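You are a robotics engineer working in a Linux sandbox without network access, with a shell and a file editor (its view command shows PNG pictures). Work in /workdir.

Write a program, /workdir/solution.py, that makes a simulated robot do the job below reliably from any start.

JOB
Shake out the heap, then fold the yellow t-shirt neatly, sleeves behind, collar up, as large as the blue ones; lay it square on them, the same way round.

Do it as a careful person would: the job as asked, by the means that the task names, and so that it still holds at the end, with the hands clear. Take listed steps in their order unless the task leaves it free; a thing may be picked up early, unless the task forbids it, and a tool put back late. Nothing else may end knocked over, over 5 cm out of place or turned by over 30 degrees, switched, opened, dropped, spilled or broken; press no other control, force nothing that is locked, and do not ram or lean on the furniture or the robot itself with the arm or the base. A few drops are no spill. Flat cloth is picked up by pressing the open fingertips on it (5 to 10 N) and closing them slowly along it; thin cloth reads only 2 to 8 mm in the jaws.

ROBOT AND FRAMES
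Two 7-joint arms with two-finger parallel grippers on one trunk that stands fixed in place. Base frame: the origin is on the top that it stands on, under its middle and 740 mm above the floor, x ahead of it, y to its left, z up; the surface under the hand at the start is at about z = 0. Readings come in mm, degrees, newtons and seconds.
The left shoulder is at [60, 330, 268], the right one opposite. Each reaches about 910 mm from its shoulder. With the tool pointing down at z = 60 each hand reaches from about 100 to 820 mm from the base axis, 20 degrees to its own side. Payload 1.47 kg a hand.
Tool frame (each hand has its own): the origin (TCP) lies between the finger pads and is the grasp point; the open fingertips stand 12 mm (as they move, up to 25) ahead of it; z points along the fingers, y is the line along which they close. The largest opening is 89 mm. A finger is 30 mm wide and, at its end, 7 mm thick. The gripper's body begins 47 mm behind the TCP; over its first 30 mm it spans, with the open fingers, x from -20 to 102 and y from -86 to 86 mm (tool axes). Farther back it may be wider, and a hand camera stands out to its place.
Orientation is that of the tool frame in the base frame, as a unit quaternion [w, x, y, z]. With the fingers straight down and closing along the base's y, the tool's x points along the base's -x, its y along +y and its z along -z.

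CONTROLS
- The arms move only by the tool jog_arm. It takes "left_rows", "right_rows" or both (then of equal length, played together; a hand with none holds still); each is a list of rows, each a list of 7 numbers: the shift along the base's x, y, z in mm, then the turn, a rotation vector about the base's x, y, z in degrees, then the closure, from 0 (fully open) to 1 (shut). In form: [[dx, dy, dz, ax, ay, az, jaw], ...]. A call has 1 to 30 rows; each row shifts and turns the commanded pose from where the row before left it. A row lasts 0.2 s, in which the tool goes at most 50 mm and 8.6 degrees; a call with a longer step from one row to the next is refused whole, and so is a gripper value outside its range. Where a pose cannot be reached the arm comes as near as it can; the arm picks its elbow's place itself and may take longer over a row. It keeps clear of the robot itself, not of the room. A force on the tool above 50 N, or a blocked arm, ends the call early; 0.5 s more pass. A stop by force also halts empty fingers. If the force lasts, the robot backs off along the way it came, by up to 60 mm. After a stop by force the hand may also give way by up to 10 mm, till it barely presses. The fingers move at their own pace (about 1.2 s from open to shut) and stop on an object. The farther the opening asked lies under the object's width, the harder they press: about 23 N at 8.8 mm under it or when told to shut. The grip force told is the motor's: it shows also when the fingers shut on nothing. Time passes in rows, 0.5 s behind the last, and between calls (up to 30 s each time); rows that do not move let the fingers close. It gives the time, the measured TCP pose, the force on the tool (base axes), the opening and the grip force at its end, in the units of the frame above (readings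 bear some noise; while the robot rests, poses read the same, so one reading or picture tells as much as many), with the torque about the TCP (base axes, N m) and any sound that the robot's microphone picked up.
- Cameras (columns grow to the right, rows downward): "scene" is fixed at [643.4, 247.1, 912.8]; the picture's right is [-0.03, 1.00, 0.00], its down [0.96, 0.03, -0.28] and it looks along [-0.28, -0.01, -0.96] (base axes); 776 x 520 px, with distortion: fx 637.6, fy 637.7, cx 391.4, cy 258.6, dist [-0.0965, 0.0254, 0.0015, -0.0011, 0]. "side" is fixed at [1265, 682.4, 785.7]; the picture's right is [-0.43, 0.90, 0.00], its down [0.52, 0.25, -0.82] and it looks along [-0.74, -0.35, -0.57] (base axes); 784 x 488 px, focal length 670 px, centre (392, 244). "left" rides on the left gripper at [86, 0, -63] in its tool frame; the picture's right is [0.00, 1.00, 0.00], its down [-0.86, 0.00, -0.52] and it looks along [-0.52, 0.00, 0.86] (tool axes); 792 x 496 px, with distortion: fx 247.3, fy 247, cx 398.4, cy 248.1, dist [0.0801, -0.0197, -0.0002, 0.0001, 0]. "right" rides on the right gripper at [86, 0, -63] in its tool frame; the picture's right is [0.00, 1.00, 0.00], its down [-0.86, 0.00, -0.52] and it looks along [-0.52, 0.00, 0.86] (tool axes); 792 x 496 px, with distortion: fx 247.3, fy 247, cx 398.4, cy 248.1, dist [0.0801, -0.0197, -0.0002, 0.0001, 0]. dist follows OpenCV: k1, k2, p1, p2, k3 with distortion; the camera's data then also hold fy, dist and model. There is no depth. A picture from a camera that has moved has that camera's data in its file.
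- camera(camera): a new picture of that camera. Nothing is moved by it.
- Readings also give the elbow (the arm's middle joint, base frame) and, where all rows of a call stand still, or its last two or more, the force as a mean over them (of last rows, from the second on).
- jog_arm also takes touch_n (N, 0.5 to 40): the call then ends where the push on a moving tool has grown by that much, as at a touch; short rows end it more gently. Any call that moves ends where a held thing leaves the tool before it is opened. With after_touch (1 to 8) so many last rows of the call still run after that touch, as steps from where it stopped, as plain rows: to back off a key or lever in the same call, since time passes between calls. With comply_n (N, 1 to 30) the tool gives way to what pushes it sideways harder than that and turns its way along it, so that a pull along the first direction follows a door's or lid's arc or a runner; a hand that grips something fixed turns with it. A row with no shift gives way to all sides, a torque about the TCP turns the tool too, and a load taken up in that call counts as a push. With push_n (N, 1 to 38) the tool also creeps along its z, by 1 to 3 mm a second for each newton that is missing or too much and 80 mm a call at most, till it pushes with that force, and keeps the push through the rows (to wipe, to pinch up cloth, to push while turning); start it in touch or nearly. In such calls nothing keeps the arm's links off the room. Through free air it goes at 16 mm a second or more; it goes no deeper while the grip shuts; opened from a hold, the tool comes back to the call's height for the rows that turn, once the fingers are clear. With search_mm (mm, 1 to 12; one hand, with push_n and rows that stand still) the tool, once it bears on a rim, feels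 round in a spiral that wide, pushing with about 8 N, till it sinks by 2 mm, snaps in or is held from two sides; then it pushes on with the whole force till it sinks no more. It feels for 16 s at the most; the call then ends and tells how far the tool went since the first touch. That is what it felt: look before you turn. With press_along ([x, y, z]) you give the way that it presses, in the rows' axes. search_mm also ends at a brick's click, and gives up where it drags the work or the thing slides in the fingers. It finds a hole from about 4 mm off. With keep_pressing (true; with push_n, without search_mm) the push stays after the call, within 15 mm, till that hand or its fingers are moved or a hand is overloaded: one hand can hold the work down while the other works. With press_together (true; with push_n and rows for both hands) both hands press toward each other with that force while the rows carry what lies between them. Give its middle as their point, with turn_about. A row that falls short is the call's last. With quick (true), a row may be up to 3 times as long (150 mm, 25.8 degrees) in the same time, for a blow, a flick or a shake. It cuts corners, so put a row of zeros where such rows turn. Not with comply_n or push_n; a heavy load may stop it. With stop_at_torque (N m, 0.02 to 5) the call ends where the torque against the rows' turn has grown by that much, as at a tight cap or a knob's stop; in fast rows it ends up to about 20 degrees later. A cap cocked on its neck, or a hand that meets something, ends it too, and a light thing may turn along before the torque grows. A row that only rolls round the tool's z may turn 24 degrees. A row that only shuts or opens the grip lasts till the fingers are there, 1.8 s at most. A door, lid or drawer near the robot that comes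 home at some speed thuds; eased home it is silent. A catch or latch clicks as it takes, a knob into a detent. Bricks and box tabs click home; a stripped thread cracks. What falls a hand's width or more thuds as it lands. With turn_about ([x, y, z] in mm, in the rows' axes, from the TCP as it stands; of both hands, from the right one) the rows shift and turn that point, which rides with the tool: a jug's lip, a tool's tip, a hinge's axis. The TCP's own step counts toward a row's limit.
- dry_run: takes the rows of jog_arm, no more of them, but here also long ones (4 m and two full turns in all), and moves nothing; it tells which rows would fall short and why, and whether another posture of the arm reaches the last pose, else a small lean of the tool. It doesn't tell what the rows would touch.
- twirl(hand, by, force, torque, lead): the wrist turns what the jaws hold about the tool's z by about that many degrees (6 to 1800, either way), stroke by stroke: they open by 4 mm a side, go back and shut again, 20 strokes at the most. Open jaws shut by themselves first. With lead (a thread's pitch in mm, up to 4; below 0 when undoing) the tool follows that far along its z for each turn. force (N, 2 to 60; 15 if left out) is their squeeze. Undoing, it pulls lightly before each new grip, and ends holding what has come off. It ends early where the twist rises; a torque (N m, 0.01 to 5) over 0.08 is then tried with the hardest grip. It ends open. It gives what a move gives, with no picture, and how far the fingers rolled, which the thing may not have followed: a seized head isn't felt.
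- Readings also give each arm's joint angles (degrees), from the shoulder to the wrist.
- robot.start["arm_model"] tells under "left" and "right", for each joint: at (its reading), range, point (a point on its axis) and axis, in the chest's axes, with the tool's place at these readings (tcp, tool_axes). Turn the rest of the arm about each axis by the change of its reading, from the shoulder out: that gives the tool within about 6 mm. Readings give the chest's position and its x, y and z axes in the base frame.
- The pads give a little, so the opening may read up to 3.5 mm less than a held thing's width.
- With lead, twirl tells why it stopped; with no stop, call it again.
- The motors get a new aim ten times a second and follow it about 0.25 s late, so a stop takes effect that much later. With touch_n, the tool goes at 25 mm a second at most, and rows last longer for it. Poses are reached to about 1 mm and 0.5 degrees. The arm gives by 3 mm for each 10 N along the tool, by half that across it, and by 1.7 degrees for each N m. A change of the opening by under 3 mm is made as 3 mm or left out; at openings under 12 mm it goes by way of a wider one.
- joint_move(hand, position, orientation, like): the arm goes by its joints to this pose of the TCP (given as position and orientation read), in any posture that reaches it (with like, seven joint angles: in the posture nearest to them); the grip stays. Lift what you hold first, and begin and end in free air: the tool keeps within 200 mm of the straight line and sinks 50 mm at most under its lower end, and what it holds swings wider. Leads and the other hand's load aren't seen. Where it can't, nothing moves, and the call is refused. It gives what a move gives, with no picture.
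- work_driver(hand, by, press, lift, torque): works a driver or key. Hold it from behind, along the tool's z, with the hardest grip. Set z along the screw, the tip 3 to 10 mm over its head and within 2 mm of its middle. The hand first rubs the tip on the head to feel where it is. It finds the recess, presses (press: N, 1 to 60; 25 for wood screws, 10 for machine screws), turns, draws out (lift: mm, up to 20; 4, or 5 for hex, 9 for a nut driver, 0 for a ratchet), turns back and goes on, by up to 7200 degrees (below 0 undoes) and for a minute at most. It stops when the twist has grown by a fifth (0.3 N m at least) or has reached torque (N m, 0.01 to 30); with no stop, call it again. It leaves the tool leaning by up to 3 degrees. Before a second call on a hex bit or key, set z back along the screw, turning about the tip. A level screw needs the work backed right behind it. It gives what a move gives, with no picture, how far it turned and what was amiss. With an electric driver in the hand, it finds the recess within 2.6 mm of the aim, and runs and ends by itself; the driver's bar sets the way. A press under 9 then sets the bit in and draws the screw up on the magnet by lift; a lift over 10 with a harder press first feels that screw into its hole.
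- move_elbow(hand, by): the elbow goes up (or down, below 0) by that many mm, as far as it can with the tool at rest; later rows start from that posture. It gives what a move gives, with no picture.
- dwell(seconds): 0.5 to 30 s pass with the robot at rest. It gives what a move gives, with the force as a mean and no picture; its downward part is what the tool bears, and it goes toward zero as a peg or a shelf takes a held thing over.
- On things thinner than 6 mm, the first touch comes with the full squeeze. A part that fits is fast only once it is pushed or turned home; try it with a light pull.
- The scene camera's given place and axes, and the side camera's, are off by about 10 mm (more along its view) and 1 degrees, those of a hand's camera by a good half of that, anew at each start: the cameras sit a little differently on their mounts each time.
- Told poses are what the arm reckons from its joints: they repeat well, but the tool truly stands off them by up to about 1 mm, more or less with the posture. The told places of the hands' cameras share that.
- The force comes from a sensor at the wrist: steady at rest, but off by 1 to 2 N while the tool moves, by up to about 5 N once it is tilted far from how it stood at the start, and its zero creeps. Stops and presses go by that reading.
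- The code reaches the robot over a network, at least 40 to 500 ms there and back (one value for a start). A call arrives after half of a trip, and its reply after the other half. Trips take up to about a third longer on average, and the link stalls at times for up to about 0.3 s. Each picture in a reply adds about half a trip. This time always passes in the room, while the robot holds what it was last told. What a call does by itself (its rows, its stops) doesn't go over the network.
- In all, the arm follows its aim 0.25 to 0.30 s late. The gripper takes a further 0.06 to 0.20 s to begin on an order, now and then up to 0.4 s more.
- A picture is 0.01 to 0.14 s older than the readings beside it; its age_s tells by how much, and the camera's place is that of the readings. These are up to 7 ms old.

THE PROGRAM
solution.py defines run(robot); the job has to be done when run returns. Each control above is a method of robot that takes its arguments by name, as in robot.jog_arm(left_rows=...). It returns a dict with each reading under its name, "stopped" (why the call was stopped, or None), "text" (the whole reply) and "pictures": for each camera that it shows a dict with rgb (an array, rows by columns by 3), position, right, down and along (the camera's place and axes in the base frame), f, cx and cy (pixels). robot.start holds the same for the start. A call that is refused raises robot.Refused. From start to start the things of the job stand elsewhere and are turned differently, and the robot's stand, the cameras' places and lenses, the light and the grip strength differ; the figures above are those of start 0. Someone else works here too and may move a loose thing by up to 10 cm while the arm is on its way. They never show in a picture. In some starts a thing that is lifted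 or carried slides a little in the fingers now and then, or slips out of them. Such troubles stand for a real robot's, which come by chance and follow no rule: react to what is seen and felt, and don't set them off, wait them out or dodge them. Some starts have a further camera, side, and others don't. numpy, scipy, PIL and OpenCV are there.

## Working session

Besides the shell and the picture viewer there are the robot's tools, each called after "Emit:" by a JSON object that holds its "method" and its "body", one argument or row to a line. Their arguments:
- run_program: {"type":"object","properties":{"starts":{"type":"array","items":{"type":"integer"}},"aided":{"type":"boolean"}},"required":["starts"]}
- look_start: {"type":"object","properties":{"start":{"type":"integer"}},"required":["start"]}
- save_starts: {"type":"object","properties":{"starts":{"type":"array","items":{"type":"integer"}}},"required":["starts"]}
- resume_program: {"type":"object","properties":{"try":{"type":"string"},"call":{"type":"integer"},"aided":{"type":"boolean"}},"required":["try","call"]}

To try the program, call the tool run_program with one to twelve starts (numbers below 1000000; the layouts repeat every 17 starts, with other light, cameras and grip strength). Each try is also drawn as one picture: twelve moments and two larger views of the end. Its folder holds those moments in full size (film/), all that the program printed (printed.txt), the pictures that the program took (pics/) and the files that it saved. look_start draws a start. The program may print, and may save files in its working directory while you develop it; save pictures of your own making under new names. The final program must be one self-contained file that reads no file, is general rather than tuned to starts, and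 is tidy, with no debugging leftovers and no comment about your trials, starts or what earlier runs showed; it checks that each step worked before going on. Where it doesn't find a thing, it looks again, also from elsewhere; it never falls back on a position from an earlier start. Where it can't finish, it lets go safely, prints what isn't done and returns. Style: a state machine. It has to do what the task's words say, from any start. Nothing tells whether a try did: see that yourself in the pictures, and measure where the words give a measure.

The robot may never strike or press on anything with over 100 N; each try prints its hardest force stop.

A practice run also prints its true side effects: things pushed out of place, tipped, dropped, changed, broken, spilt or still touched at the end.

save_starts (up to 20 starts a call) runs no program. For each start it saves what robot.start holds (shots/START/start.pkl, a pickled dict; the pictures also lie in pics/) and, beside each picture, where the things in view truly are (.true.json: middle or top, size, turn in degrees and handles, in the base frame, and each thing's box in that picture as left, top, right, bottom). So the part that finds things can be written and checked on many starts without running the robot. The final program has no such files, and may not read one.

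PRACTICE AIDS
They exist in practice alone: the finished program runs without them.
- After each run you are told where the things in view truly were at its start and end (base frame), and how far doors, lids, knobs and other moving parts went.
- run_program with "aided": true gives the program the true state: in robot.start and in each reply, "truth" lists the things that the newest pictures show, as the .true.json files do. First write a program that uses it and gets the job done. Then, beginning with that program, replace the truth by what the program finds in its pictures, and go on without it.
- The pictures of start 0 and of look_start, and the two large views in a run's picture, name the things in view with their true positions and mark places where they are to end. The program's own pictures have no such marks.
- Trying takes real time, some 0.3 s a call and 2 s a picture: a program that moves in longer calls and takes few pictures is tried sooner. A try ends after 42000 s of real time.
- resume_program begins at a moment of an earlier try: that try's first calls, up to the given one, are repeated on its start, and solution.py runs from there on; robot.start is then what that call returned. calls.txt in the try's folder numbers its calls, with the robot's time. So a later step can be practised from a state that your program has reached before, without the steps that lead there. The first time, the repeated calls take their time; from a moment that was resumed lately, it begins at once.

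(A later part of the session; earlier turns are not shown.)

```bash
cd /workdir; cat > /tmp/e2.py <<'EOF'
import sys; sys.path.insert(0,'/workdir/dev')
from ed import edit
edit('src/a_geom.py',("def first(options):","def first_of(options):"))
edit('src/f_plans.py',
('''            grip = Grip(frame.at((side * reach(up), up)), side * frame.side, depth)
            if reach(up) < line + 10 or self.handler.footing(grip.middle, 30) < 18:
                return {}
            grip = Grip(frame.at((side * reach(up), up)) + (self.handler.room.ground(grip.middle) + 3) * UP, grip.outward, depth)
''','''            edge = frame.at((side * reach(up), up))
            grip = Grip(edge + (self.handler.room.ground(edge) + 3) * UP, side * frame.side, depth)
            if reach(up) < line + 10 or self.handler.footing(grip.middle, 30) < 18:
                return {}
'''),
('''        def target(up, depth, height, inward=0.0):
''','''        def target(up, depth, height, inward=0.0):
'''),
('''        ups, outs = side_profile(outline, frame, side)
        hem = hem_line(outline, frame, side''','''        def singly(up, depth, height):
            targets = (target(up + shift, depth, height, SINGLY * (up == hem)) for shift in (0, *stopgaps))
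            return first_of(map(self.plan, filter(None, targets)))

        ups, outs = side_profile(outline, frame, side)
        hem = hem_line(outline, frame, side'''),
('''[course] if course else [
            first(map(self.plan, filter(None, (target(up + shift, depth, height, SINGLY * (up == hem)) for shift in (0, *stopgaps)))))
            for up, depth, height in edges]''','''[course] if course else [singly(*edge) for edge in edges]'''))
edit('src/g_eyes.py',
('''PILE_HEIGHT = 41.0
ROUNDING = np.array([10.0, 16.0])    # its rounded edges make the pile look so much smaller than it is
SKEW = 2.0                          # a blue shirt's sides run this much askew of its middle line
COLLAR_CONTRAST = 0.06
''','''PILE_HEIGHT, PACKET_HEIGHT = 41.0, 14.0
ROUNDING = np.array([13.0, 21.0])   # its rounded edges make the pile look so much smaller than it is
SKEW = 2.0                          # a blue shirt's sides run this much askew of its middle line
OVERHANG = 28.0                     # the folded shirt stands out so far over the pile's edge before it sinks
SEAM_CONTRAST = 0.033
'''),
("views, room, 20, step=4)","views, room, 20, 0, step=4)"),
('''    def hidden_rim(self, chart, outline):
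        beyond = outline.rim - 12 * outline.inward
        return beyond[chart.hidden(beyond) & (self.handler.free(beyond, 500, 500) > 0)]
''','''    def yellow(self, centre, half, views, height, overhang=0.0):
        """The outline of the yellow cloth in the views, or None. Cloth that overlaps the pile lies higher."""
        outline = Chart(centre, half, views, self.room, height).outline(yellowness, 6000)
        if outline and (self.room.pile.outside(outline.points) < -15).sum() > 12:
            outline = Chart(centre, half, views, self.room, height, overhang).outline(yellowness, 6000)
        return outline

    def hidden_rim(self, outline):
        beyond = outline.rim - 12 * outline.inward
        return beyond[outline.grid.hidden(beyond) & (self.handler.free(beyond, 500, 500) > 0)]
'''),
('''    def shirt(self, points, height, views=None):
        """The shirt's outline and the views that show it. It is looked for at the points first, or in these views."""
        earlier = []
        for attempt in range(5):
            views = views or self.handler.survey(points)
            chart = Chart(points.mean(0), 540, views[:2] + earlier + views[2:], self.room, height)
            outline = chart.outline(yellowness, 6000)
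            if outline is None:
                points, views = self.search(yellowness, 5000, "the yellow shirt"), None
                continue
            hidden, astray = self.hidden_rim(chart, outline), norm(outline.centre - at_height(points.mean(0), 0)) > 140
            if attempt >= 2 or not (astray or len(hidden) > 4):
                return outline, views[:2] + earlier
            points = np.r_[outline.points[::len(outline.points) // 60], hidden[::len(hidden) // 25 + 1]]
            earlier, views = views[:2] + earlier, None
        raise Trouble("the yellow shirt does not show from near")
''','''    def shirt(self, points, height):
        """The shirt's outline. It is looked for at the points first."""
        earlier = []
        for attempt in range(5):
            views = self.handler.survey(points)
            outline = self.yellow(points.mean(0), 540, views[:2] + earlier + views[2:], height)
            if outline is None:
                points = self.search(yellowness, 5000, "the yellow shirt")
                continue
            hidden, astray = self.hidden_rim(outline), norm(outline.centre - at_height(points.mean(0), 0)) > 140
            if attempt >= 2 or not (astray or len(hidden) > 4):
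                return outline
            points = np.r_[outline.points[::len(outline.points) // 60], hidden[::len(hidden) // 25 + 1]]
            earlier = views[:2] + earlier
        raise Trouble("the yellow shirt does not show from near")

    def packet(self, centre, views=None):
        """The folded shirt's outline in one view from straight above, and the views taken with that one.
        Views that are given are tried first."""
        sights = []
        for _ in range(4):
            views = views or self.overhead(centre)[1]
            outline = self.yellow(centre, 400, views[:1], PACKET_HEIGHT, OVERHANG)
            if outline:
                doubt = len(self.hidden_rim(outline)) / len(outline.rim) * 10 + norm(outline.centre - centre) / 120
                sights.append((doubt, outline, views))
                if doubt < 0.8 + 0.7 * len(sights):
                    break
            centre, views = (outline or self.shirt(ring(centre, 190), PACKET_HEIGHT)).centre, None
        if not sights:
            raise Trouble("the folded shirt does not show from above")
        return min(sights, key=by_cost)[1:]
'''),
("PILE_HEIGHT - 4, draped=False)","PILE_HEIGHT - 4)"),
('"""Measure the pile. The dark band of its neckline','"""Measure the pile. The dark seam of its neckline'),
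('''            contrasts = np.array([find_collar(views, pile, (0, pile.size[1] / 2), PILE_HEIGHT)[0] for pile in facings])
            doubt = (max(0.04 - np.diff(np.sort(contrasts))[-1], 0) * 100
''','''            facings = [Box(pile.origin, pile.angle, pile.size + ROUNDING, pile.height) for pile in facings]
            contrasts = np.array([find_neckline(views, pile, pile.size[1] / 2, PILE_HEIGHT) for pile in facings])
            doubt = (max(0.025 - np.diff(np.sort(contrasts))[-1], 0) * 160
'''),
('''            fit = fit_pattern(outline, pile.local(bare), [first])
''','''            whole = chart.outline(blueness, 0.8 * outline.area)
            moved = [Frame(first.at(first.local(outline.centre) - pile.local(whole.centre)), first.angle)] if whole else []
            fit = fit_pattern(outline, pile.local(bare), [first, *moved])
'''),
('''    def aim(self, hand, grip, outline, height):''','''    def aim(self, hand, grip, outline):'''),
("self.room, height, step=1.5)","self.room, outline.grid.height, outline.grid.overhang, 1.5)"),
('''        views = self.handler.survey(ring(frame.at((0, LENGTH - 40)), 90))
        return -1 if find_collar(views[:2], frame, (0, LENGTH), 5)[0] > COLLAR_CONTRAST else 1
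''','''        for _ in range(3):
            contrast = find_neckline(self.handler.survey(ring(frame.at((0, LENGTH - 40)), 90))[:2], frame, LENGTH, 5)
            if contrast and abs(contrast - SEAM_CONTRAST) > 0.005:
                break
        return -1 if contrast > SEAM_CONTRAST else 1
'''))
s=open('src/g_eyes.py').read(); s=s[:s.index('def packet_flaws')]+'''def packet_flaws(outline, views, packet, room):
    """What keeps the folded shirt from being neat; each is over 1 where it will not do."""
    contrast = find_neckline(views, packet, packet.size[1] / 2, room.ground(packet.origin) + PACKET_HEIGHT + 7)
    corners = packet.corners()[~outline.grid.hidden(packet.corners(-15))]
    return {"size": np.abs(packet.size - room.pile.size).max() / 21,
            "sticking out": packet.outside(outline.rim).max() / 14,
            "corners": np.max(-outline.inside(corners), initial=0) / 40,
            "collar": 0.9 * SEAM_CONTRAST / max(contrast, 1e-3)}
'''
open('src/g_eyes.py','w').write(s)
edit('src/h_holds.py',
('''    def note(self, choice, laying, grips, area):
        """Keep in mind how the shirt, which covered so much, has been taken up and is laid down."""
        self.used.append((choice.hold, area))
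        self.hem = (laying.spot, choice.keeping_side(grips) * laying.side) if choice.sureness == 1 else None

    def plan(self, outline, spread, spots):
        """The choice, laying and course that promise to get the shirt flat soonest."""
''','''    def taken(self, choice, area):
        """Keep in mind how the shirt, which covered so much, has been taken up."""
        self.used.append((choice.hold, area))
        self.hem = None

    def laid(self, choice, laying, grips):
        if choice.sureness == 1:
            self.hem = laying.spot, choice.face_after(laying, grips)

    def plan(self, outline, spread, spots):
        """The best choice, laying and course. A laying that may be the last is checked for the folds that follow."""
        for _ in range(3):
            choice, laying, course = self.best(outline, spread, spots)
            last = choice.sureness == 1 and choice.hold is not SWAP and choice.face_after(laying, course.grips) >= 0
            if not last or spots.bears_out(laying.spot):
                break
        return choice, laying, course

    def best(self, outline, spread, spots):
        """The choice, laying and course that promise to get the shirt flat soonest."""
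'''),
('''is self.grips[0] else -self.face
''','''is self.grips[0] else -self.face

    def face_after(self, laying, grips):
        return self.keeping_side(grips) * laying.side
'''))
edit('src/i_job.py',
('''ON_PILE = 16.5          # how far an edge of the folded shirt may end from the pile's
''','''ON_PILE = 16.5          # how far an edge of the folded shirt may end from the pile's
NEAR_ENOUGH = 23.0      # and how far where the arms can do no better
STOPGAPS = (-30, 30, -55, 55, 80)
'''),
("[arm.base for arm in self.body.arms.values()])","np.array([self.body.spheres(hand) for hand in HANDS]))"),
("self.size = self.planned_for =","self.planned_for ="),
("self.expected = self.outline = self.views = self.spread = None      # where","self.expected = self.outline = self.spread = None                   # where"),
('''            return State.INSPECT if state is State.SHAKE_OUT else self.start_over(trouble)
''','''            if state in (State.FOLD_SIDE, State.FOLD_HALF, State.CARRY):
                self.spots.shun(self.frame)
            return State.INSPECT if state is State.SHAKE_OUT else self.start_over(trouble)
'''),
('''        if self.folds is not None:
            self.spread, self.folds, self.shaker.hem = Spread(self.outline, 0), None, None
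''','''        if self.folds is not None and any(self.tries.values()):
            self.spread, self.shaker.hem = Spread(self.outline, 0), None
        self.folds = None
'''),
('''    def see(self, height, views=None):
        self.outline, self.views = self.eyes.shirt(self.expected, height, views)
''','''    def see(self, height):
        self.outline = self.eyes.shirt(self.expected, height)
'''),
("def take(self, course, height, keys, least=ALL_LAYERS):","def take(self, course, keys, least=ALL_LAYERS):"),
("self.eyes.aim(hand, grip, self.outline, height)","self.eyes.aim(hand, grip, self.outline)"),
('''        self.size = self.room.pile.size + ROUNDING
        self.folder, self.carrier = Folder(self.handler, self.size), Carrier(self.handler, self.size)
''','''        self.folder, self.carrier = Folder(self.handler, self.room.pile.size), Carrier(self.handler, self.room.pile.size)
'''),
('''        self.take(course, 4, 2 * self.spread.open, 1.0)
        self.shaker.note(choice, laying, course.grips, self.spread.area)
        self.expected = laying.footprint()
        self.handler.carry(course, [1.18, 2, 3, 4], [130, 300, 420, 420])
        self.handler.check_course(course, 4)
''','''        self.take(course, 2 * self.spread.open, 1.0)
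        self.shaker.taken(choice, self.spread.area)
        for stages, speeds in (((1.18, 2), (130, 300)), ((3, 4), 420)):
            self.handler.move(course, stages, speeds)
            self.handler.check_course(course, stages[-1])
        self.expected = laying.footprint()
'''),
('''        self.handler.carry(course, *zip(*stages))
        self.handler.let_go(course)
''','''        self.handler.move(course, *zip(*stages))
        self.handler.let_go(course)
        self.shaker.laid(choice, laying, course.grips)
'''),
("self.size[0] - self.folds.get(-side, self.size[0] / 2))","width - self.folds.get(-side, width / 2))"),
('''else the one in half."""
''','''else the one in half."""
        width = self.folder.width
'''),
("if abs(right + left - self.size[0]) > 20 or","if not -14 < right + left - width < 26 or"),
("len(self.folds) == 2)\n","len(self.folds) == 2, STOPGAPS)\n"),
("self.take(course, 5, course.count)","self.take(course, course.count)"),
('''        self.take(course, 8, course.count)
        self.expected = ring(self.packet.origin, 190)
''','''        self.take(course, course.count)
        self.expected = ring(self.packet.origin, 190)
'''),
('''        if norm(self.packet.origin - self.room.pile.origin) > 130:
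            views = self.eyes.overhead(self.packet.origin)[1]
        self.see(PACKET_HEIGHT, views)
        self.packet = self.outline.box().facing(self.packet.angle)
        misfit, height = self.carrier.misfit(self.packet), self.room.ground(self.packet.origin) + PACKET_HEIGHT
        flaws = packet_flaws(self.outline, self.views, self.packet, self.size, height)
''','''        near = norm(self.packet.origin - self.room.pile.origin) < 130
        self.outline, views = self.eyes.packet(self.packet.origin, views if near else None)
        self.packet, self.expected = self.outline.box().facing(self.packet.angle), self.outline.points
        misfit, flaws = self.carrier.misfit(self.packet), packet_flaws(self.outline, views[:2], self.packet, self.room)
'''),
('''        move = self.carrier.plan(self.outline, self.packet)
        self.moves += 1
        self.take(move.course, PACKET_HEIGHT, 3)
''','''        try:
            move = self.carrier.plan(self.outline, self.packet)
        except NoWay:
            if self.carrier.misfit(self.packet) < NEAR_ENOUGH:
                return State.DONE
            raise
        self.moves += 1
        self.take(move.course, 3)
'''),
("self.packet, self.expected = move.goal, ring(move.goal.origin, 190)","self.packet = move.goal"))
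EOF
python /tmp/e2.py; cat dev/mock.py dev/aid.py | head -220
```

```text
"""stand-in robot with the local cloth and drawn pictures"""
import sys; sys.path.insert(0,'/workdir/dev')
import acts,draw,gen,cloth,os
from lib import *
from mock0 import Kin,Refused
from spots import true_pile
def band():
    out=[]
    for front in(0,1):
        im=np.ones((500,560),'u1')
        for s in(1,-1): cv2.polylines(im,[(np.array(cloth.neckline(front))*[s,1]+[280,10]).round().astype('i4')],False,0,1)
        out.append(1-.25*(cv2.distanceTransform(im,cv2.DIST_L2,5)<14))
    return np.concatenate(out).astype('f4')
BAND=band()
class Mock(Kin):
    def __init__(s,i,seed=0,state='heap',slip=0.):
        super().__init__(i); s.rng=r=np.random.default_rng(seed+i); s.pile=s.room.pile=true_pile(i); s.slip=slip
        s.c=gen.Cloth(16.5,int(r.integers(20)),ell=float(os.environ.get('ELL',0)) or r.uniform(11,15),mu=r.uniform(.4,.6),mug=.45,th=2.6,soft=.1); acts.heap(s.c,r)
        y=[t for t in s.truth if 'yellow' in t['name']]; at=np.array(y[0]['centre'])*[1,1,0]
        s.c.set(s.c.x[:,:3]-np.r_[s.c.x[:,:2].mean(0),0]+at); s.c.boxes([(s.pile.origin,np.array([s.pile.side,s.pile.up,UP]),[*(s.pile.size/2-12),29],12)])
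        s.err={k:(r.normal(size=3)*(6 if k=='scene' else 3.3),spin(r.normal(size=3)*np.radians(.6 if k=='scene' else .33))) for k in('scene',*HANDS)}
        s.held={}; s.lag={}; s.awake=False; s.sq={h:0. for h in HANDS}
    def tip(s,h): return [a[0] for a in s.arms[h].pose(s.q[h][None])]
    def reply(s,stopped=None):
        r=super().reply(stopped); r['truth']=[]
        for h in HANDS:
            p,R=s.tip(h); r[h+'_position']=(p-TIP*R[:,2]).tolist(); r[h+'_width']=max(s.w[h],3.5*(h in s.c.pins))
        return r
    def step(s,T):
        s.t+=T
        if not s.c.pins and s.c.speed<3 and not s.awake: return
        s.awake=False
        for _ in range(max(int(round(T/.05)),1)):
            for h in s.c.pins:
                p,R=s.tip(h); a=s.lag[h]; a[0]+=(p-a[0])*.38; a[1]+=(a[0]-a[1])*.38; a[2]=spin(.25*turn_between(a[2],R))@a[2]
                s.sq[h]+=(np.clip(1-s.w[h]/s.held[h],0,1)-s.sq[h])*.4
            s.c.advance(.05,{h:(s.lag[h][1],s.lag[h][2],s.sq[h]) for h in s.c.pins})
    def jog_arm(s,left_rows=None,right_rows=None,quick=False,push_n=None,touch_n=None,**k):
        rows={h:np.array(r) for h,r in(('left',left_rows),('right',right_rows)) if r is not None}; n=len(next(iter(rows.values())))
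        assert n<=30 and not(quick and push_n); cmd={h:s.tip(h) for h in rows}; stop=None
        def go(h):
            q,m=s.arms[h].follow(s.q[h][None],*cmd[h],4); s.q[h]=q[0]
            if m[0]>10: print('   MOCK miss',h,m)
        if push_n:
            for h in rows:
                p,R=cmd[h]; g=41.*(s.pile.outside(p)<0); z=s.c.layers(p)[0]; p[2]=g+max((z[0]-g)*.45 if len(z) else 0,3); go(h)
                s.c.grab(h,p.copy(),R,s.w[h]); s.held[h]=s.w[h]; s.lag[h]=[p.copy(),p.copy(),R]; s.sq[h]=0.
        for j in range(n):
            parts=4 if touch_n else 1
            for _ in range(parts):
                for h,r in rows.items():
                    assert norm(r[j,:3])<=50*(1+2*quick) and norm(r[j,3:6])<=8.6*(1+2*quick) and 0<=r[j,6]<=1,r[j]
                    p,R=cmd[h]; R2=spin(np.radians(r[j,3:6])/parts)@R; cmd[h]=[p+r[j,:3]/parts+TIP*(R2-R)[:,2],R2]; go(h); w=89*(1-r[j,6])
                    if h in s.c.pins and (w>s.w[h]+1 and w>20 or cmd[h][0][2]>60 and s.rng.random()<s.slip):
                        s.c.drop(h); s.awake=True
                        if w<5: stop='the held thing left the tool'
                    s.w[h]=w
                s.check('jog'); s.step(.1 if touch_n else .2)
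                if touch_n and len(s.c.pins)==2:
                    u=unit(cmd['left'][0]-cmd['right'][0])
                    if acts.tension(s.c,'right')@u-acts.tension(s.c,'left')@u>1.1: stop='touch'
                if stop: break
            if stop: break
        s.step(.5); return s.reply(stop)
    def joint_move(s,hand,position,orientation,like):
        assert not s.c.pins; r=super().joint_move(hand,position,orientation,like); s.c.settle(1.); s.c.speed=0; return r
    def camera(s,camera):
        p=dict(s.start['pictures'][camera]); p.pop('dist',None); p.pop('fy',None)
        if camera in HANDS:
            P,R=s.tip(camera); ax=CAMERA_AXES@R.T; p.update(position=P+R@CAMERA_PLACE,right=ax[0],down=ax[1],along=ax[2])
        v=View(p); eye=v.position+s.err[camera][0]; H,W=p['rgb'].shape[:2]; u,w=np.meshgrid(np.arange(W),np.arange(H))
        ray=(np.stack([(u-p['cx'])/p['f'],(w-p['cy'])/p['f'],1+0*u],-1)@v.axes@s.err[camera][1]).astype('f4'); ok=ray[...,2]<-.02
        hit=lambda z:eye+ray*((z-eye[2])/np.minimum(ray[...,2:],-.02)); g=hit(0.)
        im=np.where((ok&(s.room.on_table(g)>0))[...,None],[130,120,100],[110,110,110]).astype('f4'); zp=np.full((H,W),-1.)
        for z in(2,14,26,38):
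            q=hit(z); m=ok&(s.pile.outside(q)<0); zp[m]=z; im[m]=np.array([70,95,135])*(.8 if z<38 else 1)
        loc=s.pile.local(q)-[0,s.pile.size[1]/2-4]; im[m&(np.abs(norm(loc)-58)<7)]*=.8
        x=s.c.x[:,:3]; pr=eye[:2]+(x[:,:2]-eye[:2])*eye[2]/np.maximum(eye[2]-x[:,2:],20); o=pr.min(0)-10; size=min(int((pr.max(0)-o).max()/2)+10,700)
        z,a,b,_=draw.geometry(s.c,s.c.x,o,2.,size,eye,0.); n=np.abs(b[...,2])/(norm(b[...,:3])+1e-6)
        lum=(.55+.45*n)*cv2.remap(BAND,np.stack([a[...,0]+280,a[...,1]+10+500*(a[...,3]>1.5)],-1).astype('f4'),None,cv2.INTER_LINEAR)
        m=((g[...,:2]-o)/2).astype('f4'); zc=cv2.remap(z,m,None,cv2.INTER_NEAREST,borderValue=-1); lum=cv2.remap(lum.astype('f4'),m,None,cv2.INTER_LINEAR); m=ok&(zc>0)&(zc>zp-3)
        im[m]=lum[m][:,None]*[150,122,32]; p['rgb']=np.clip(im+s.rng.normal(size=im.shape),0,255).astype('u1'); s.t+=.2
        return dict(stopped=None,text='',pictures={camera:p},truth=[])
def flat_start(m):
    import hooks
    fp=Job.find_pile
    def find_pile(s):
        r=fp(s); s.spread=None; s.folds={}; s.plan_ahead(); f=s.spots.home; f=Frame(f.origin+m.rng.normal(size=3)*10,f.angle+m.rng.normal()*3); c=m.c
        p=f.at(c.uv*[-1,1]); c.set(p+UP*(c.th*(1-.55*c.side)+m.room.ground(p))[:,None]); c.settle(); s.expected=f.at(pattern()); s.shaker.used=[(HOLDS['HH'],1e5)]; s.eyes.face=lambda f:1; Job.find_pile=fp; return r
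    Job.find_pile=find_pile
if __name__=='__main__':
    import hooks
    for a in sys.argv[1:]:
        i,seed=(list(map(int,a.split(':')))+[0])[:2]; d=f'/tmp/mock/{i}'; os.system(f'rm -rf {d}; mkdir -p {d}'); os.chdir(d); print('=== MOCK',a); t=time.time()
        m=Mock(i,seed,slip=float(os.environ.get('SLIP',0))); hooks.QUIET=True
        if os.environ.get('FLAT'): flat_start(m)
        import b1; (b1 if os.environ.get('B1') else hooks).run(m); loc=m.pile.local(m.c.x[:,:3].astype(float))
        print('=== END',a,'extent',loc.min(0),loc.max(0),'sim %.0f s, real %.0f s'%(m.t,time.time()-t),flush=True)
"""logging wrapper round the robot"""
import sys; sys.path.insert(0,'/workdir/dev')
from lib import *
class Logged:
    def __init__(s,robot):
        s.r=robot; s.start=robot.start; s.Refused=robot.Refused; s.t0=s.tl=time.time(); s.n=0; s.f=open('log.pkl','wb'); s.yellow=None; s.blue=''; s.t=0; s.note(robot.start)
        print('clock',time.strftime('%H:%M:%S'))
    def note(s,r):
        for t in r.get('truth') or []:
            if 'yellow' in t['name']: s.yellow=t
        blue=[t for t in r.get('truth') or [] if 'blue' in t['name']]
        if blue: t=max(blue,key=lambda t:t['centre'][2]); s.blue='BLUE %s %s'%(t['centre'],t['yaw']+90)
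    def __getattr__(s,name):
        def f(**k):
            t=time.time(); think=t-s.tl
            try: r=getattr(s.r,name)(**k)
            except s.Refused as e: print('REFUSED',name,e,flush=True); s.tl=time.time(); raise
            if name=='dry_run': print('  DRY',r['text'][:400].replace('\n',' | '),flush=True); s.tl=time.time(); return r
            s.n+=1; s.note(r); s.tl=time.time()
            pickle.dump((name,k,{a:b for a,b in r.items() if a!='pictures'}),s.f); s.f.flush()
            dt=(r.get('time') or s.t)-s.t; s.t+=dt; rows=k.get('left_rows') or k.get('right_rows') or []
            print(s.n,name,k.get('camera') or k.get('hand') or len(rows),'push'*('push_n' in k),'| think %.1f real %.0f/%.0f t %.1f(+%.1f)'%(think,s.tl-t,s.tl-s.t0,s.t,dt),r['stopped'] or '',
              *([f"{h[0]}{np.round(r[h+'_position']).astype(int).tolist()} w{r[h+'_width']:.1f} f{norm(np.array(r[h+'_force'])):.0f}" for h in HANDS] if 'left_position' in r else []),
              *(['dq %.0f'%np.abs(np.array(k['like'])-r[k['hand']+'_joint angles']).max()] if name=='joint_move' else []),flush=True)
            return r
        return f
def true_pile(truth):
    if not any('blue' in t['name'] for t in truth): return Pile([-300,200,0],heading(45),(330,330),41)
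    t=max([t for t in truth if 'blue' in t['name']],key=lambda t:t['centre'][2])
    return Pile(t['centre'],heading(t['yaw']+90),t['size'][:2],41)
def chart_picture(chart,outline=None,marks=()):
    im=np.ascontiguousarray(chart.merged(lambda rgb:rgb,0)[...,::-1]); im=np.clip(im*(110/max(np.median(im[chart.source>=0]),1)),0,255).astype('u1')
    if outline is not None: im[tuple(np.round(chart.index(outline.rim)).astype(int).T[::-1])]=(0,0,255)
    im=np.ascontiguousarray(im.transpose(1,0,2)[::-1,::-1]); n=len(im)-1
    for name,p in marks:
        i=chart.index(p); c=(int(n-i[1]),int(n-i[0])); cv2.circle(im,c,3,(255,0,0),-1); cv2.putText(im,name,(c[0]+4,c[1]-4),0,.45,(255,255,255),1)
    return im
```

```bash
cd /workdir; cat > /tmp/e3.py <<'EOF'
import sys; sys.path.insert(0,'/workdir/dev')
from ed import edit
edit('src/i_job.py',("            if state in (State.FOLD_SIDE, State.FOLD_HALF, State.CARRY):\n","            if self.folds is not None and not self.moves:\n"))
edit('dev/mock.py',("cv2.DIST_L2,5)<14))","cv2.DIST_L2,5)<2))"),("np.abs(norm(loc)-58)<7)","np.abs(norm(loc)-62)<2)"))
edit('dev/hooks.py',
("half=330,height=4,centre=None):","half=330,centre=None):"),
("half,s.views,s.room,height,step=half/220)","half,[v for v,_ in s.outline.grid.layers],s.room,s.outline.grid.height,s.outline.grid.overhang,half/220)"),
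("""    def take(s,course,height,keys,*a):
        if height!=4: print""","""    def take(s,course,*a):
        if s.folds is not None: print"""),
("super().take(course,height,keys,*a)","super().take(course,*a)"),
("[s.frame.at(pattern(before))],height=6)","[s.frame.at(pattern(before))])"),
("'want',s.size,","'want',p.size,"),
("packet_flaws(s.outline,s.views,b,s.size,s.room.ground(b.origin)+PACKET_HEIGHT)","packet_flaws(s.outline,[v for v,_ in s.outline.grid.layers],b,s.room)"),
("half=220,height=PACKET_HEIGHT)","half=220)"),
("go_on=Course.go_on\n","""neck=lib.find_neckline
def spy_neck(views,frame,top,height):
    r=neck(views,frame,top,height); print('  NECK top %.0f contrast %.3f'%(top,r)); return r
lib.find_neckline=spy_neck
timed(Handler,'room_for',lambda s,r,h,w:'%s %s of %s'%(h,R1(r),R1(w)) if abs(w[2])>1 else '')
go_on=Course.go_on
"""))
open('dev/b1.py','w').write('''"""real batch with extra pictures and a time cap"""
import sys; sys.path.insert(0,'/workdir/dev')
import lib,hooks,traceback
from lib import *
from aid import Logged
CAP=7000
class B1(hooks.Watch):
    def __init__(s,robot):
        super().__init__(robot); s.cam='side' if 'side' in robot.start['pictures'] and not hooks.QUIET else 'scene'
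        h=s.handler; let_go=h.let_go; stretch=h.stretch; face=s.eyes.face
        def lg(*a): s.body.look(s.cam); let_go(*a)
        def st(*a): stretch(*a); s.body.look(s.cam)
        def fc(frame):
            r=face(frame); print('  FACE',r,'cross %.0f'%s.cross(),'call',getattr(s.robot,'n',0),'frame',frame.origin[:2],round(frame.angle,1)); return r
        h.let_go=lg; h.stretch=st; s.eyes.face=fc
    def take(s,course,*a):
        if time.time()-s.t0>CAP+(0 if s.folds is None else 2600): raise Unfinished('time cap')
        super().take(course,*a)
        if s.folds is not None: s.body.look(course.hands[0])
    def start_over(s,reason):
        if s.folds is not None and any(s.tries.values()) and time.time()-s.t0>5000: raise Unfinished(str(reason))
        return super().start_over(reason)
def run(robot):
    try: B1(robot if hooks.QUIET else Logged(robot)).run()
    except Exception: traceback.print_exc(file=sys.stdout)
''')
EOF
python /tmp/e3.py; cat dev/lib.py | head -30; cat /tmp/p1.py; grep -n "find_collar\|COLLAR_CONTRAST" -r dev src | cut -c1-60
(FLAT=1 B1=1 ELL=10 MOST=9 dev/mk.sh 35 &) ; sed -i "s/\[a.base for a in arms.values()\])/np.array([arms[h].spheres(np.radians(s[h+'_joint angles'])[None])[0] for h in HANDS]))/" /tmp/r1.py
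```

```text
import glob,pickle,json,sys,time
exec(compile(''.join(open(f).read() for f in sorted(glob.glob('/workdir/src/[a-z]_*.py'))),'/tmp/all_src.py','exec'))
open('/tmp/all_src.py','w').write(''.join(open(f).read() for f in sorted(glob.glob('/workdir/src/[a-z]_*.py'))))
np.set_printoptions(precision=1,suppress=True,linewidth=160)
ROOMS={**{i:(45,1019,442) for i in(0,1,8,11)},**{i:(-45,519,543) for i in(3,4,5,12,13,16)},**{i:(-45,618,542) for i in(2,6,7,10)},9:(-45,718,543),14:(135,310,440),15:(45,420,440)}
def start(i): return pickle.load(open(f'/workdir/shots/{i}/start.pkl','rb'))
def arms_of(s): return {h:Arm(s['arm_model'][h],np.array(s['chest position']),h=='left') for h in HANDS}
def loadview(f):
    p=json.load(open(f.replace('.png','.json'))); p['rgb']=cv2.imread(f)[...,::-1].copy(); return View(p)
def recs(f):
    with open(f,'rb') as fh:
        while True:
            try: yield pickle.load(fh)
            except EOFError: return
import sys; sys.path.insert(0,'/workdir/dev')
from views import *
import re
for run,no in [('025_start43',43),('025_start36',36),('025_start35',35),('025_start34',34)]:
    V=run_views(run,no); room=Room(*ROOMS[no%17]); room.pile=None
    lines=open(f'/workdir/runs/{run}/printed.txt',errors='ignore').read().split('\n'); last=0; print(run)
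    for i,l in enumerate(lines):
        m=re.match(r'(\d+) camera',l)
        if m: last=int(m[1])
        if 'PACKET at' in l:
            own=np.array(re.search(r'own \[([^\]]*)\] ([\d.]+)',l)[1].split()+[0],float); ang=float(re.search(r'own \[([^\]]*)\] ([\d.]+)',l)[2])
            T=eval(re.search(r'\{.*\}',lines[i+1])[0]); on=T['centre'][2]>35
            fr=Frame(own,ang); c=fr.local(np.array(T['corners'])); 
            print(' ',last,re.search(r'size \[[^\]]*\]',l)[0],'true corners',np.round(c).astype(int).tolist(),'z',[int(p[2]) for p in T['corners']],'cz',T['centre'][2])
            for n,cam,load,_ in V:
                if last-3<n<=last and cam!='scene':
                    v=load(); res=[]
                    for h in ((52,62) if on else (12,22)):
                        ch=Chart(own,260,[v],room,h,draped=False); o=ch.outline(yellowness,6000)
                        if o is None: continue
                        b=o.box().facing(ang); hid=ch.hidden(o.rim-12*o.inward).mean()
                        cc=fr.local(b.corners()); res.append('h%d x[%d %d] y[%d %d] sz %d %d t%.0f hid%.2f'%(h,np.sort(cc[:,0])[:2].mean(),np.sort(cc[:,0])[2:].mean(),np.sort(cc[:,1])[:2].mean(),np.sort(cc[:,1])[2:].mean(),*b.size,wrap(b.angle-ang),hid))
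                    print('     ',cam[0],np.round(fr.local(v.position)).astype(int),int(v.position[2]),' | '.join(res))grep: dev/__pycache__/b1.cpython-313.pyc: binary file matches
```

```bash
cd /workdir; export OPENBLAS_NUM_THREADS=1; cat > /tmp/p3.py <<'EOF'
import sys; sys.path.insert(0,'/workdir/dev')
from views import *
import re
class H:
    def __init__(s,room): s.room=room
    def free(s,p,*a): return np.minimum(norm(p[...,:2])-58,500)
for run,no in [('025_start43',43),('025_start36',36),('025_start35',35),('025_start34',34)]:
    V=run_views(run,no); room=Room(*ROOMS[no%17]); eyes=Eyes(H(room))
    lines=open(f'/workdir/runs/{run}/printed.txt',errors='ignore').read().split('\n'); last=0; print(run)
    for i,l in enumerate(lines):
        m=re.match(r'(\d+) camera',l)
        if m: last=int(m[1])
        if l.startswith('  PILE'): size=np.array(re.findall(r'\[([^\]]*)\]',l)[1].split(),float)+ROUNDING
        if 'PACKET at' in l:
            own=np.array(re.search(r'own \[([^\]]*)\] ([\d.]+)',l)[1].split()+[0],float); ang=float(re.search(r'own \[([^\]]*)\] ([\d.]+)',l)[2])
            m=re.search(r'pile \[([^\]]*)\] ([-\d.]+)',l); room.pile=Box(np.array(m[1].split()+[0],float),float(m[2]),size,41)
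            T=eval(re.search(r'\{.*\}',lines[i+1])[0]); vs=[load() for n,cam,load,_ in V if last-3<n<=last]
            o=eyes.yellow(own,400,vs[:1],PACKET_HEIGHT,OVERHANG); b=o.box().facing(ang); c=Carrier(H(room),size)
            print(' ',last,'size',b.size,'at',room.pile.local(b.origin),'turn %.0f'%wrap(b.angle-room.pile.angle),'mf %.0f'%c.misfit(b),'hid %.2f'%(len(eyes.hidden_rim(o))/len(o.rim)),{k[:4]:round(float(v),2) for k,v in packet_flaws(o,vs[:2],b,room).items()},'true c',np.round(b.local(np.array(T['corners']))).astype(int).tolist())
EOF
python /tmp/p3.py; cat /tmp/mock_35.txt | cut -c1-220 | tail -30
```

```text
025_start43
  261 size [223.4 230.1] at [736.1 131.8] turn -28 mf 782 hid 0.00 {'size': 0.5, 'stic': 0.41, 'corn': 0.5, 'coll': 0.39} true c [[94, 100], [-102, 113], [-102, -116], [108, -112]]
  291 size [245.8 218.1] at [-11.5   1.1] turn 11 mf 47 hid 0.17 {'size': 1.53, 'stic': 3.0, 'corn': 0.59, 'coll': 0.43} true c [[86, -124], [117, 82], [-73, 122], [-120, -79]]
025_start36
  192 size [230.2 233.9] at [631.  354.8] turn -10 mf 657 hid 0.00 {'size': 0.75, 'stic': 0.46, 'corn': 0.57, 'coll': 0.53} true c [[98, 114], [-95, 118], [-107, -107], [106, -114]]
  227 size [261.2 235.7] at [-15.2   5.6] turn -7 mf 53 hid 0.06 {'size': 2.23, 'stic': 1.02, 'corn': 0.94, 'coll': 0.35} true c [[100, 102], [-93, 100], [-101, -110], [123, -112]]
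  247 size [260.7 230.7] at [10.5 -8.4] turn -3 mf 39 hid 0.09 {'size': 2.2, 'stic': 0.55, 'corn': 0.72, 'coll': 0.38} true c [[109, -108], [97, 97], [-101, 100], [-114, -109]]
  263 size [263.5 234.4] at [-20.7   5. ] turn -0 mf 46 hid 0.09 {'size': 2.34, 'stic': 0.65, 'corn': 0.68, 'coll': 0.53} true c [[118, -111], [107, 92], [-108, 99], [-103, -112]]
  288 size [259.7 235.2] at [  7.6 -11.3] turn 7 mf 44 hid 0.11 {'size': 2.16, 'stic': 1.47, 'corn': 0.78, 'coll': 0.34} true c [[113, -106], [104, 99], [-106, 96], [-106, -109]]
025_start35
  159 size [233.6 231.4] at [425.7  42.3] turn -8 mf 450 hid 0.00 {'size': 0.91, 'stic': 0.62, 'corn': 0.62, 'coll': 0.5} true c [[117, -105], [85, 119], [-118, 117], [-117, -104]]
  177 size [233.1 234.9] at [-7.5 12.3] turn -5 mf 27 hid 0.00 {'size': 0.89, 'stic': 0.71, 'corn': 0.52, 'coll': 0.4} true c [[121, -105], [97, 107], [-98, 113], [-115, -110]]
  193 size [230.8 234.4] at [-5.5  5.5] turn 2 mf 17 hid 0.00 {'size': 0.78, 'stic': 0.74, 'corn': 0.55, 'coll': 0.41} true c [[115, -112], [90, 107], [-113, 101], [-117, -111]]
  212 size [231.8 226.7] at [ 10.4 -15.7] turn 1 mf 22 hid 0.00 {'size': 0.83, 'stic': 0.91, 'corn': 0.58, 'coll': 0.45} true c [[122, -112], [90, 103], [-91, 115], [-109, -109]]
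  228 size [235.6 233.6] at [ 7.5 -5.8] turn 1 mf 20 hid 0.00 {'size': 1.0, 'stic': 0.54, 'corn': 0.7, 'coll': 0.41} true c [[123, -113], [88, 108], [-100, 116], [-111, -107]]
  240 size [247.4 237.4] at [-2.7 -3.1] turn 3 mf 25 hid 0.00 {'size': 1.57, 'stic': 0.59, 'corn': 0.88, 'coll': 0.4} true c [[123, -114], [100, 96], [-102, 117], [-113, -109]]
  451 size [234.4 211.1] at [398.3  43.9] turn -9 mf 423 hid 0.04 {'size': 1.53, 'stic': 0.75, 'corn': 0.38, 'coll': 0.38} true c [[112, -93], [100, 107], [-104, 93], [-115, -90]]
  468 size [233.  230.3] at [-2.1 14.3] turn -2 mf 17 hid 0.00 {'size': 0.88, 'stic': 0.54, 'corn': 0.59, 'coll': 0.38} true c [[122, -95], [101, 97], [-104, 95], [-112, -98]]
  483 size [234.7 224.8] at [-0.4  8.2] turn -1 mf 15 hid 0.00 {'size': 0.96, 'stic': 0.6, 'corn': 0.54, 'coll': 0.42} true c [[119, -98], [96, 99], [-105, 89], [-122, -99]]
025_start34
  235 size [226.3 228.8] at [354.9 288.3] turn 22 mf 396 hid 0.00 {'size': 0.65, 'stic': 0.6, 'corn': 0.32, 'coll': 0.46} true c [[102, -114], [112, 106], [-113, 116], [-109, -103]]
  253 size [233.7 225.1] at [-58.6   9.8] turn -9 mf 86 hid 0.00 {'size': 0.96, 'stic': 0.76, 'corn': 0.48, 'coll': 0.39} true c [[107, 107], [-92, 119], [-109, -93], [118, -105]]
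  274 size [242.8 229.9] at [55.3  1.4] turn 9 mf 86 hid 0.02 {'size': 1.4, 'stic': 1.22, 'corn': 0.27, 'coll': 0.39} true c [[99, -114], [100, 105], [-122, 105], [-121, -102]]
  290 size [246.2 231.8] at [-56.8   7.4] turn -8 mf 87 hid 0.00 {'size': 1.56, 'stic': 0.6, 'corn': 0.32, 'coll': 0.36} true c [[111, 107], [-108, 109], [-107, -97], [119, -104]]
  309 size [248.1 234.4] at [62.4 -1. ] turn 8 mf 94 hid 0.03 {'size': 1.65, 'stic': 0.96, 'corn': 0.26, 'coll': 0.36} true c [[107, -105], [97, 108], [-122, 110], [-118, -104]]
  324 size [248.  232.1] at [-53.6  11.2] turn -12 mf 92 hid 0.00 {'size': 1.64, 'stic': 0.68, 'corn': 0.47, 'coll': 0.35} true c [[112, 107], [-119, 103], [-107, -104], [118, -103]]
  343 size [253.1 236.7] at [58.3 -7.1] turn 9 mf 95 hid 0.03 {'size': 1.89, 'stic': 0.9, 'corn': 0.45, 'coll': 0.35} true c [[110, -104], [103, 109], [-127, 112], [-122, -105]]
  360 size [253.8 233.6] at [-65.5  18.2] turn -12 mf 106 hid 0.00 {'size': 1.92, 'stic': 0.95, 'corn': 0.43, 'coll': 0.35} true c [[120, 107], [-112, 115], [-112, -105], [121, -105]]
```

```bash
cd /workdir; export OPENBLAS_NUM_THREADS=1; sed -i 's/,draped=False//' /tmp/p1.py; python /tmp/p1.py | sed -n 1,24p | cut -c1-190; cat /tmp/mock_35.txt | cut -c1-220 | tail -30
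```

```text
025_start43
  261 size [219.4 226.5] true corners [[94, 101], [-102, 113], [-102, -115], [108, -111]] z [17, 12, 11, 20] cz 14.0
      r [  0 -40] 353 h12 x[-112 112] y[-114 116] sz 224 231 t-0 hid0.00 | h22 x[-109 109] y[-112 112] sz 218 225 t-0 hid0.00
      l [-593 -452] 324 
  291 size [260.1 234.6] true corners [[110, -115], [108, 94], [-85, 103], [-100, -103]] z [62, 56, 61, 54] cz 58.0
      r [45  9] 312 h52 x[-111 129] y[-118 112] sz 240 230 t-1 hid0.19 | h62 x[-105 126] y[-113 108] sz 231 221 t-1 hid0.23
      l [-35 -34] 316 h52 x[-101 136] y[-119 105] sz 238 224 t0 hid0.26 | h62 x[-99 129] y[-115 100] sz 229 215 t-0 hid0.24
025_start36
  192 size [226.1 230.8] true corners [[97, 115], [-95, 118], [-107, -107], [105, -113]] z [3, 4, 13, 14] cz 15.0
      l [  1 -37] 385 h12 x[-115 115] y[-116 118] sz 231 235 t-0 hid0.00 | h22 x[-112 112] y[-115 114] sz 224 229 t-0 hid0.00
      r [-564 -466] 347 
  227 size [276.8 249.2] true corners [[86, 110], [-105, 81], [-84, -128], [138, -99]] z [72, 49, 51, 57] cz 56.0
      r [ 78 -58] 340 h52 x[-117 130] y[-121 115] sz 250 239 t8 hid0.06 | h62 x[-110 129] y[-119 109] sz 241 231 t7 hid0.08
      l [107 208] 308 h52 x[-119 125] y[-129 114] sz 247 246 t8 hid0.12 | h62 x[-110 125] y[-116 117] sz 238 236 t8 hid0.12
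  247 size [307.3 235.5] true corners [[99, -101], [79, 104], [-118, 100], [-124, -109]] z [42, 65, 60, 53] cz 55.0
      r [-28   2] 346 h52 x[-145 111] y[-112 120] sz 257 233 t2 hid0.08 | h62 x[-141 106] y[-108 116] sz 248 225 t2 hid0.08
      l [-322  135] 297 h52 x[-135 133] y[-115 119] sz 269 235 t2 hid0.06 | h62 x[-142 114] y[-106 119] sz 257 226 t2 hid0.07
  263 size [274.4 243.2] true corners [[118, -115], [107, 88], [-108, 96], [-103, -115]] z [57, 51, 59, 51] cz 55.0
      r [ 17 -17] 346 h52 x[-121 133] y[-121 115] sz 255 236 t0 hid0.07 | h62 x[-117 129] y[-118 110] sz 246 228 t-0 hid0.08
      l [-129   48] 276 h52 x[-121 148] y[-125 111] sz 269 236 t0 hid0.12 | h62 x[-121 135] y[-117 108] sz 257 225 t0 hid0.10
  288 size [297.7 265. ] true corners [[115, -89], [105, 116], [-105, 111], [-104, -94]] z [52, 51, 60, 48] cz 54.0
      l [ 28 109] 293 h52 x[-130 127] y[-103 133] sz 258 237 t1 hid0.14 | h62 x[-123 123] y[-95 133] sz 246 228 t0 hid0.15
      r [-46 -98] 330 h52 x[-120 137] y[-100 133] sz 258 234 t-1 hid0.19 | h62 x[-118 130] y[-100 125] sz 248 225 t-0 hid0.19
025_start35
=== MOCK 35
room 45.0 1011 444
finding the pile of blue shirts
   MOCK clearance -1 jm {'left': (-1, 13, -1, [322.0, 465.0, 288.0]), 'right': (166, 4, 166, [391.0, 35.0, 281.0])}
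  NECK top 115 contrast 0.027
  NECK top 127 contrast 0.120
  NECK top 115 contrast 0.027
  NECK top 127 contrast 0.001
  REHEARSE FAILED the arms cannot fold the shirt in half where it lies 4s
  REHEARSE [234, 391] 348 folding -2.4 12s
```

```bash
cd /workdir; export OPENBLAS_NUM_THREADS=1; cat > /tmp/p4.py <<'EOF'
import sys; sys.path.insert(0,'/workdir/dev')
from views import *
import re
ims=[]
for run,no,calls in [('025_start36',36,(192,227,247,263)),('025_start43',43,(261,291))]:
    V=run_views(run,no); room=Room(*ROOMS[no%17])
    lines=open(f'/workdir/runs/{run}/printed.txt',errors='ignore').read().split('\n'); last=0
    for i,l in enumerate(lines):
        m=re.match(r'(\d+) camera',l)
        if m: last=int(m[1])
        if 'PACKET at' in l and last in calls:
            own=np.array(re.search(r'own \[([^\]]*)\] ([\d.]+)',l)[1].split()+[0],float); ang=float(re.search(r'own \[([^\]]*)\] ([\d.]+)',l)[2])
            T=eval(re.search(r'\{.*\}',lines[i+1])[0]); v=[load() for n,cam,load,_ in V if last-3<n<=last][0]; print(last,T['size'],T['top_z'],lines[i+1][-60:])
            fr=Frame(own,ang); line=np.arange(-190,190,.8); h=55 if T['centre'][2]>35 else 14
            cells=fr.at(np.stack(np.meshgrid(line,-line),-1))+h*UP; im=cv2.remap(v.rgb,v.project(cells),None,cv2.INTER_CUBIC)[...,::-1]; im=np.clip(im*(150/np.median(im.max(2))),0,255).astype('u1').copy()
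            for p in T['corners']:
                p=np.array(p); q=fr.local(v.position+(p-v.position)*(v.position[2]-h)/(v.position[2]-p[2])); cv2.circle(im,(int((q[0]+190)/.8),int((190-q[1])/.8)),3,(0,0,255),-1)
            cv2.rectangle(im,(int(82.5/.8),int(68/.8)),(int(297.5/.8),int(312/.8)),(255,255,255),1); cv2.putText(im,f'{no} {last}',(5,20),0,.6,(255,255,255),2); ims.append(im)
cv2.imwrite('/tmp/m.jpg',np.vstack([np.hstack(ims[:3]),np.hstack(ims[3:6])]))
EOF
python /tmp/p4.py
```

```text
192 None 42.0 3.0], [482.0, -198.0, 14.0]]} BLUE [-211.0, 99.0, 31.0] 50.0
227 None 88.0 1.0], [-217.0, -56.0, 57.0]]} BLUE [-211.0, 99.0, 31.0] 50.0
247 None 83.0 60.0], [-364.0, 82.0, 53.0]]} BLUE [-211.0, 99.0, 31.0] 50.0
263 None 90.0 59.0], [-372.0, 96.0, 51.0]]} BLUE [-211.0, 99.0, 31.0] 50.0
261 None 39.0 .0], [510.0, -277.0, 20.0]]} BLUE [-164.0, 121.0, 31.0] 61.0
291 None 81.0 1.0], [-309.0, 89.0, 54.0]]} BLUE [-164.0, 121.0, 31.0] 61.0
```

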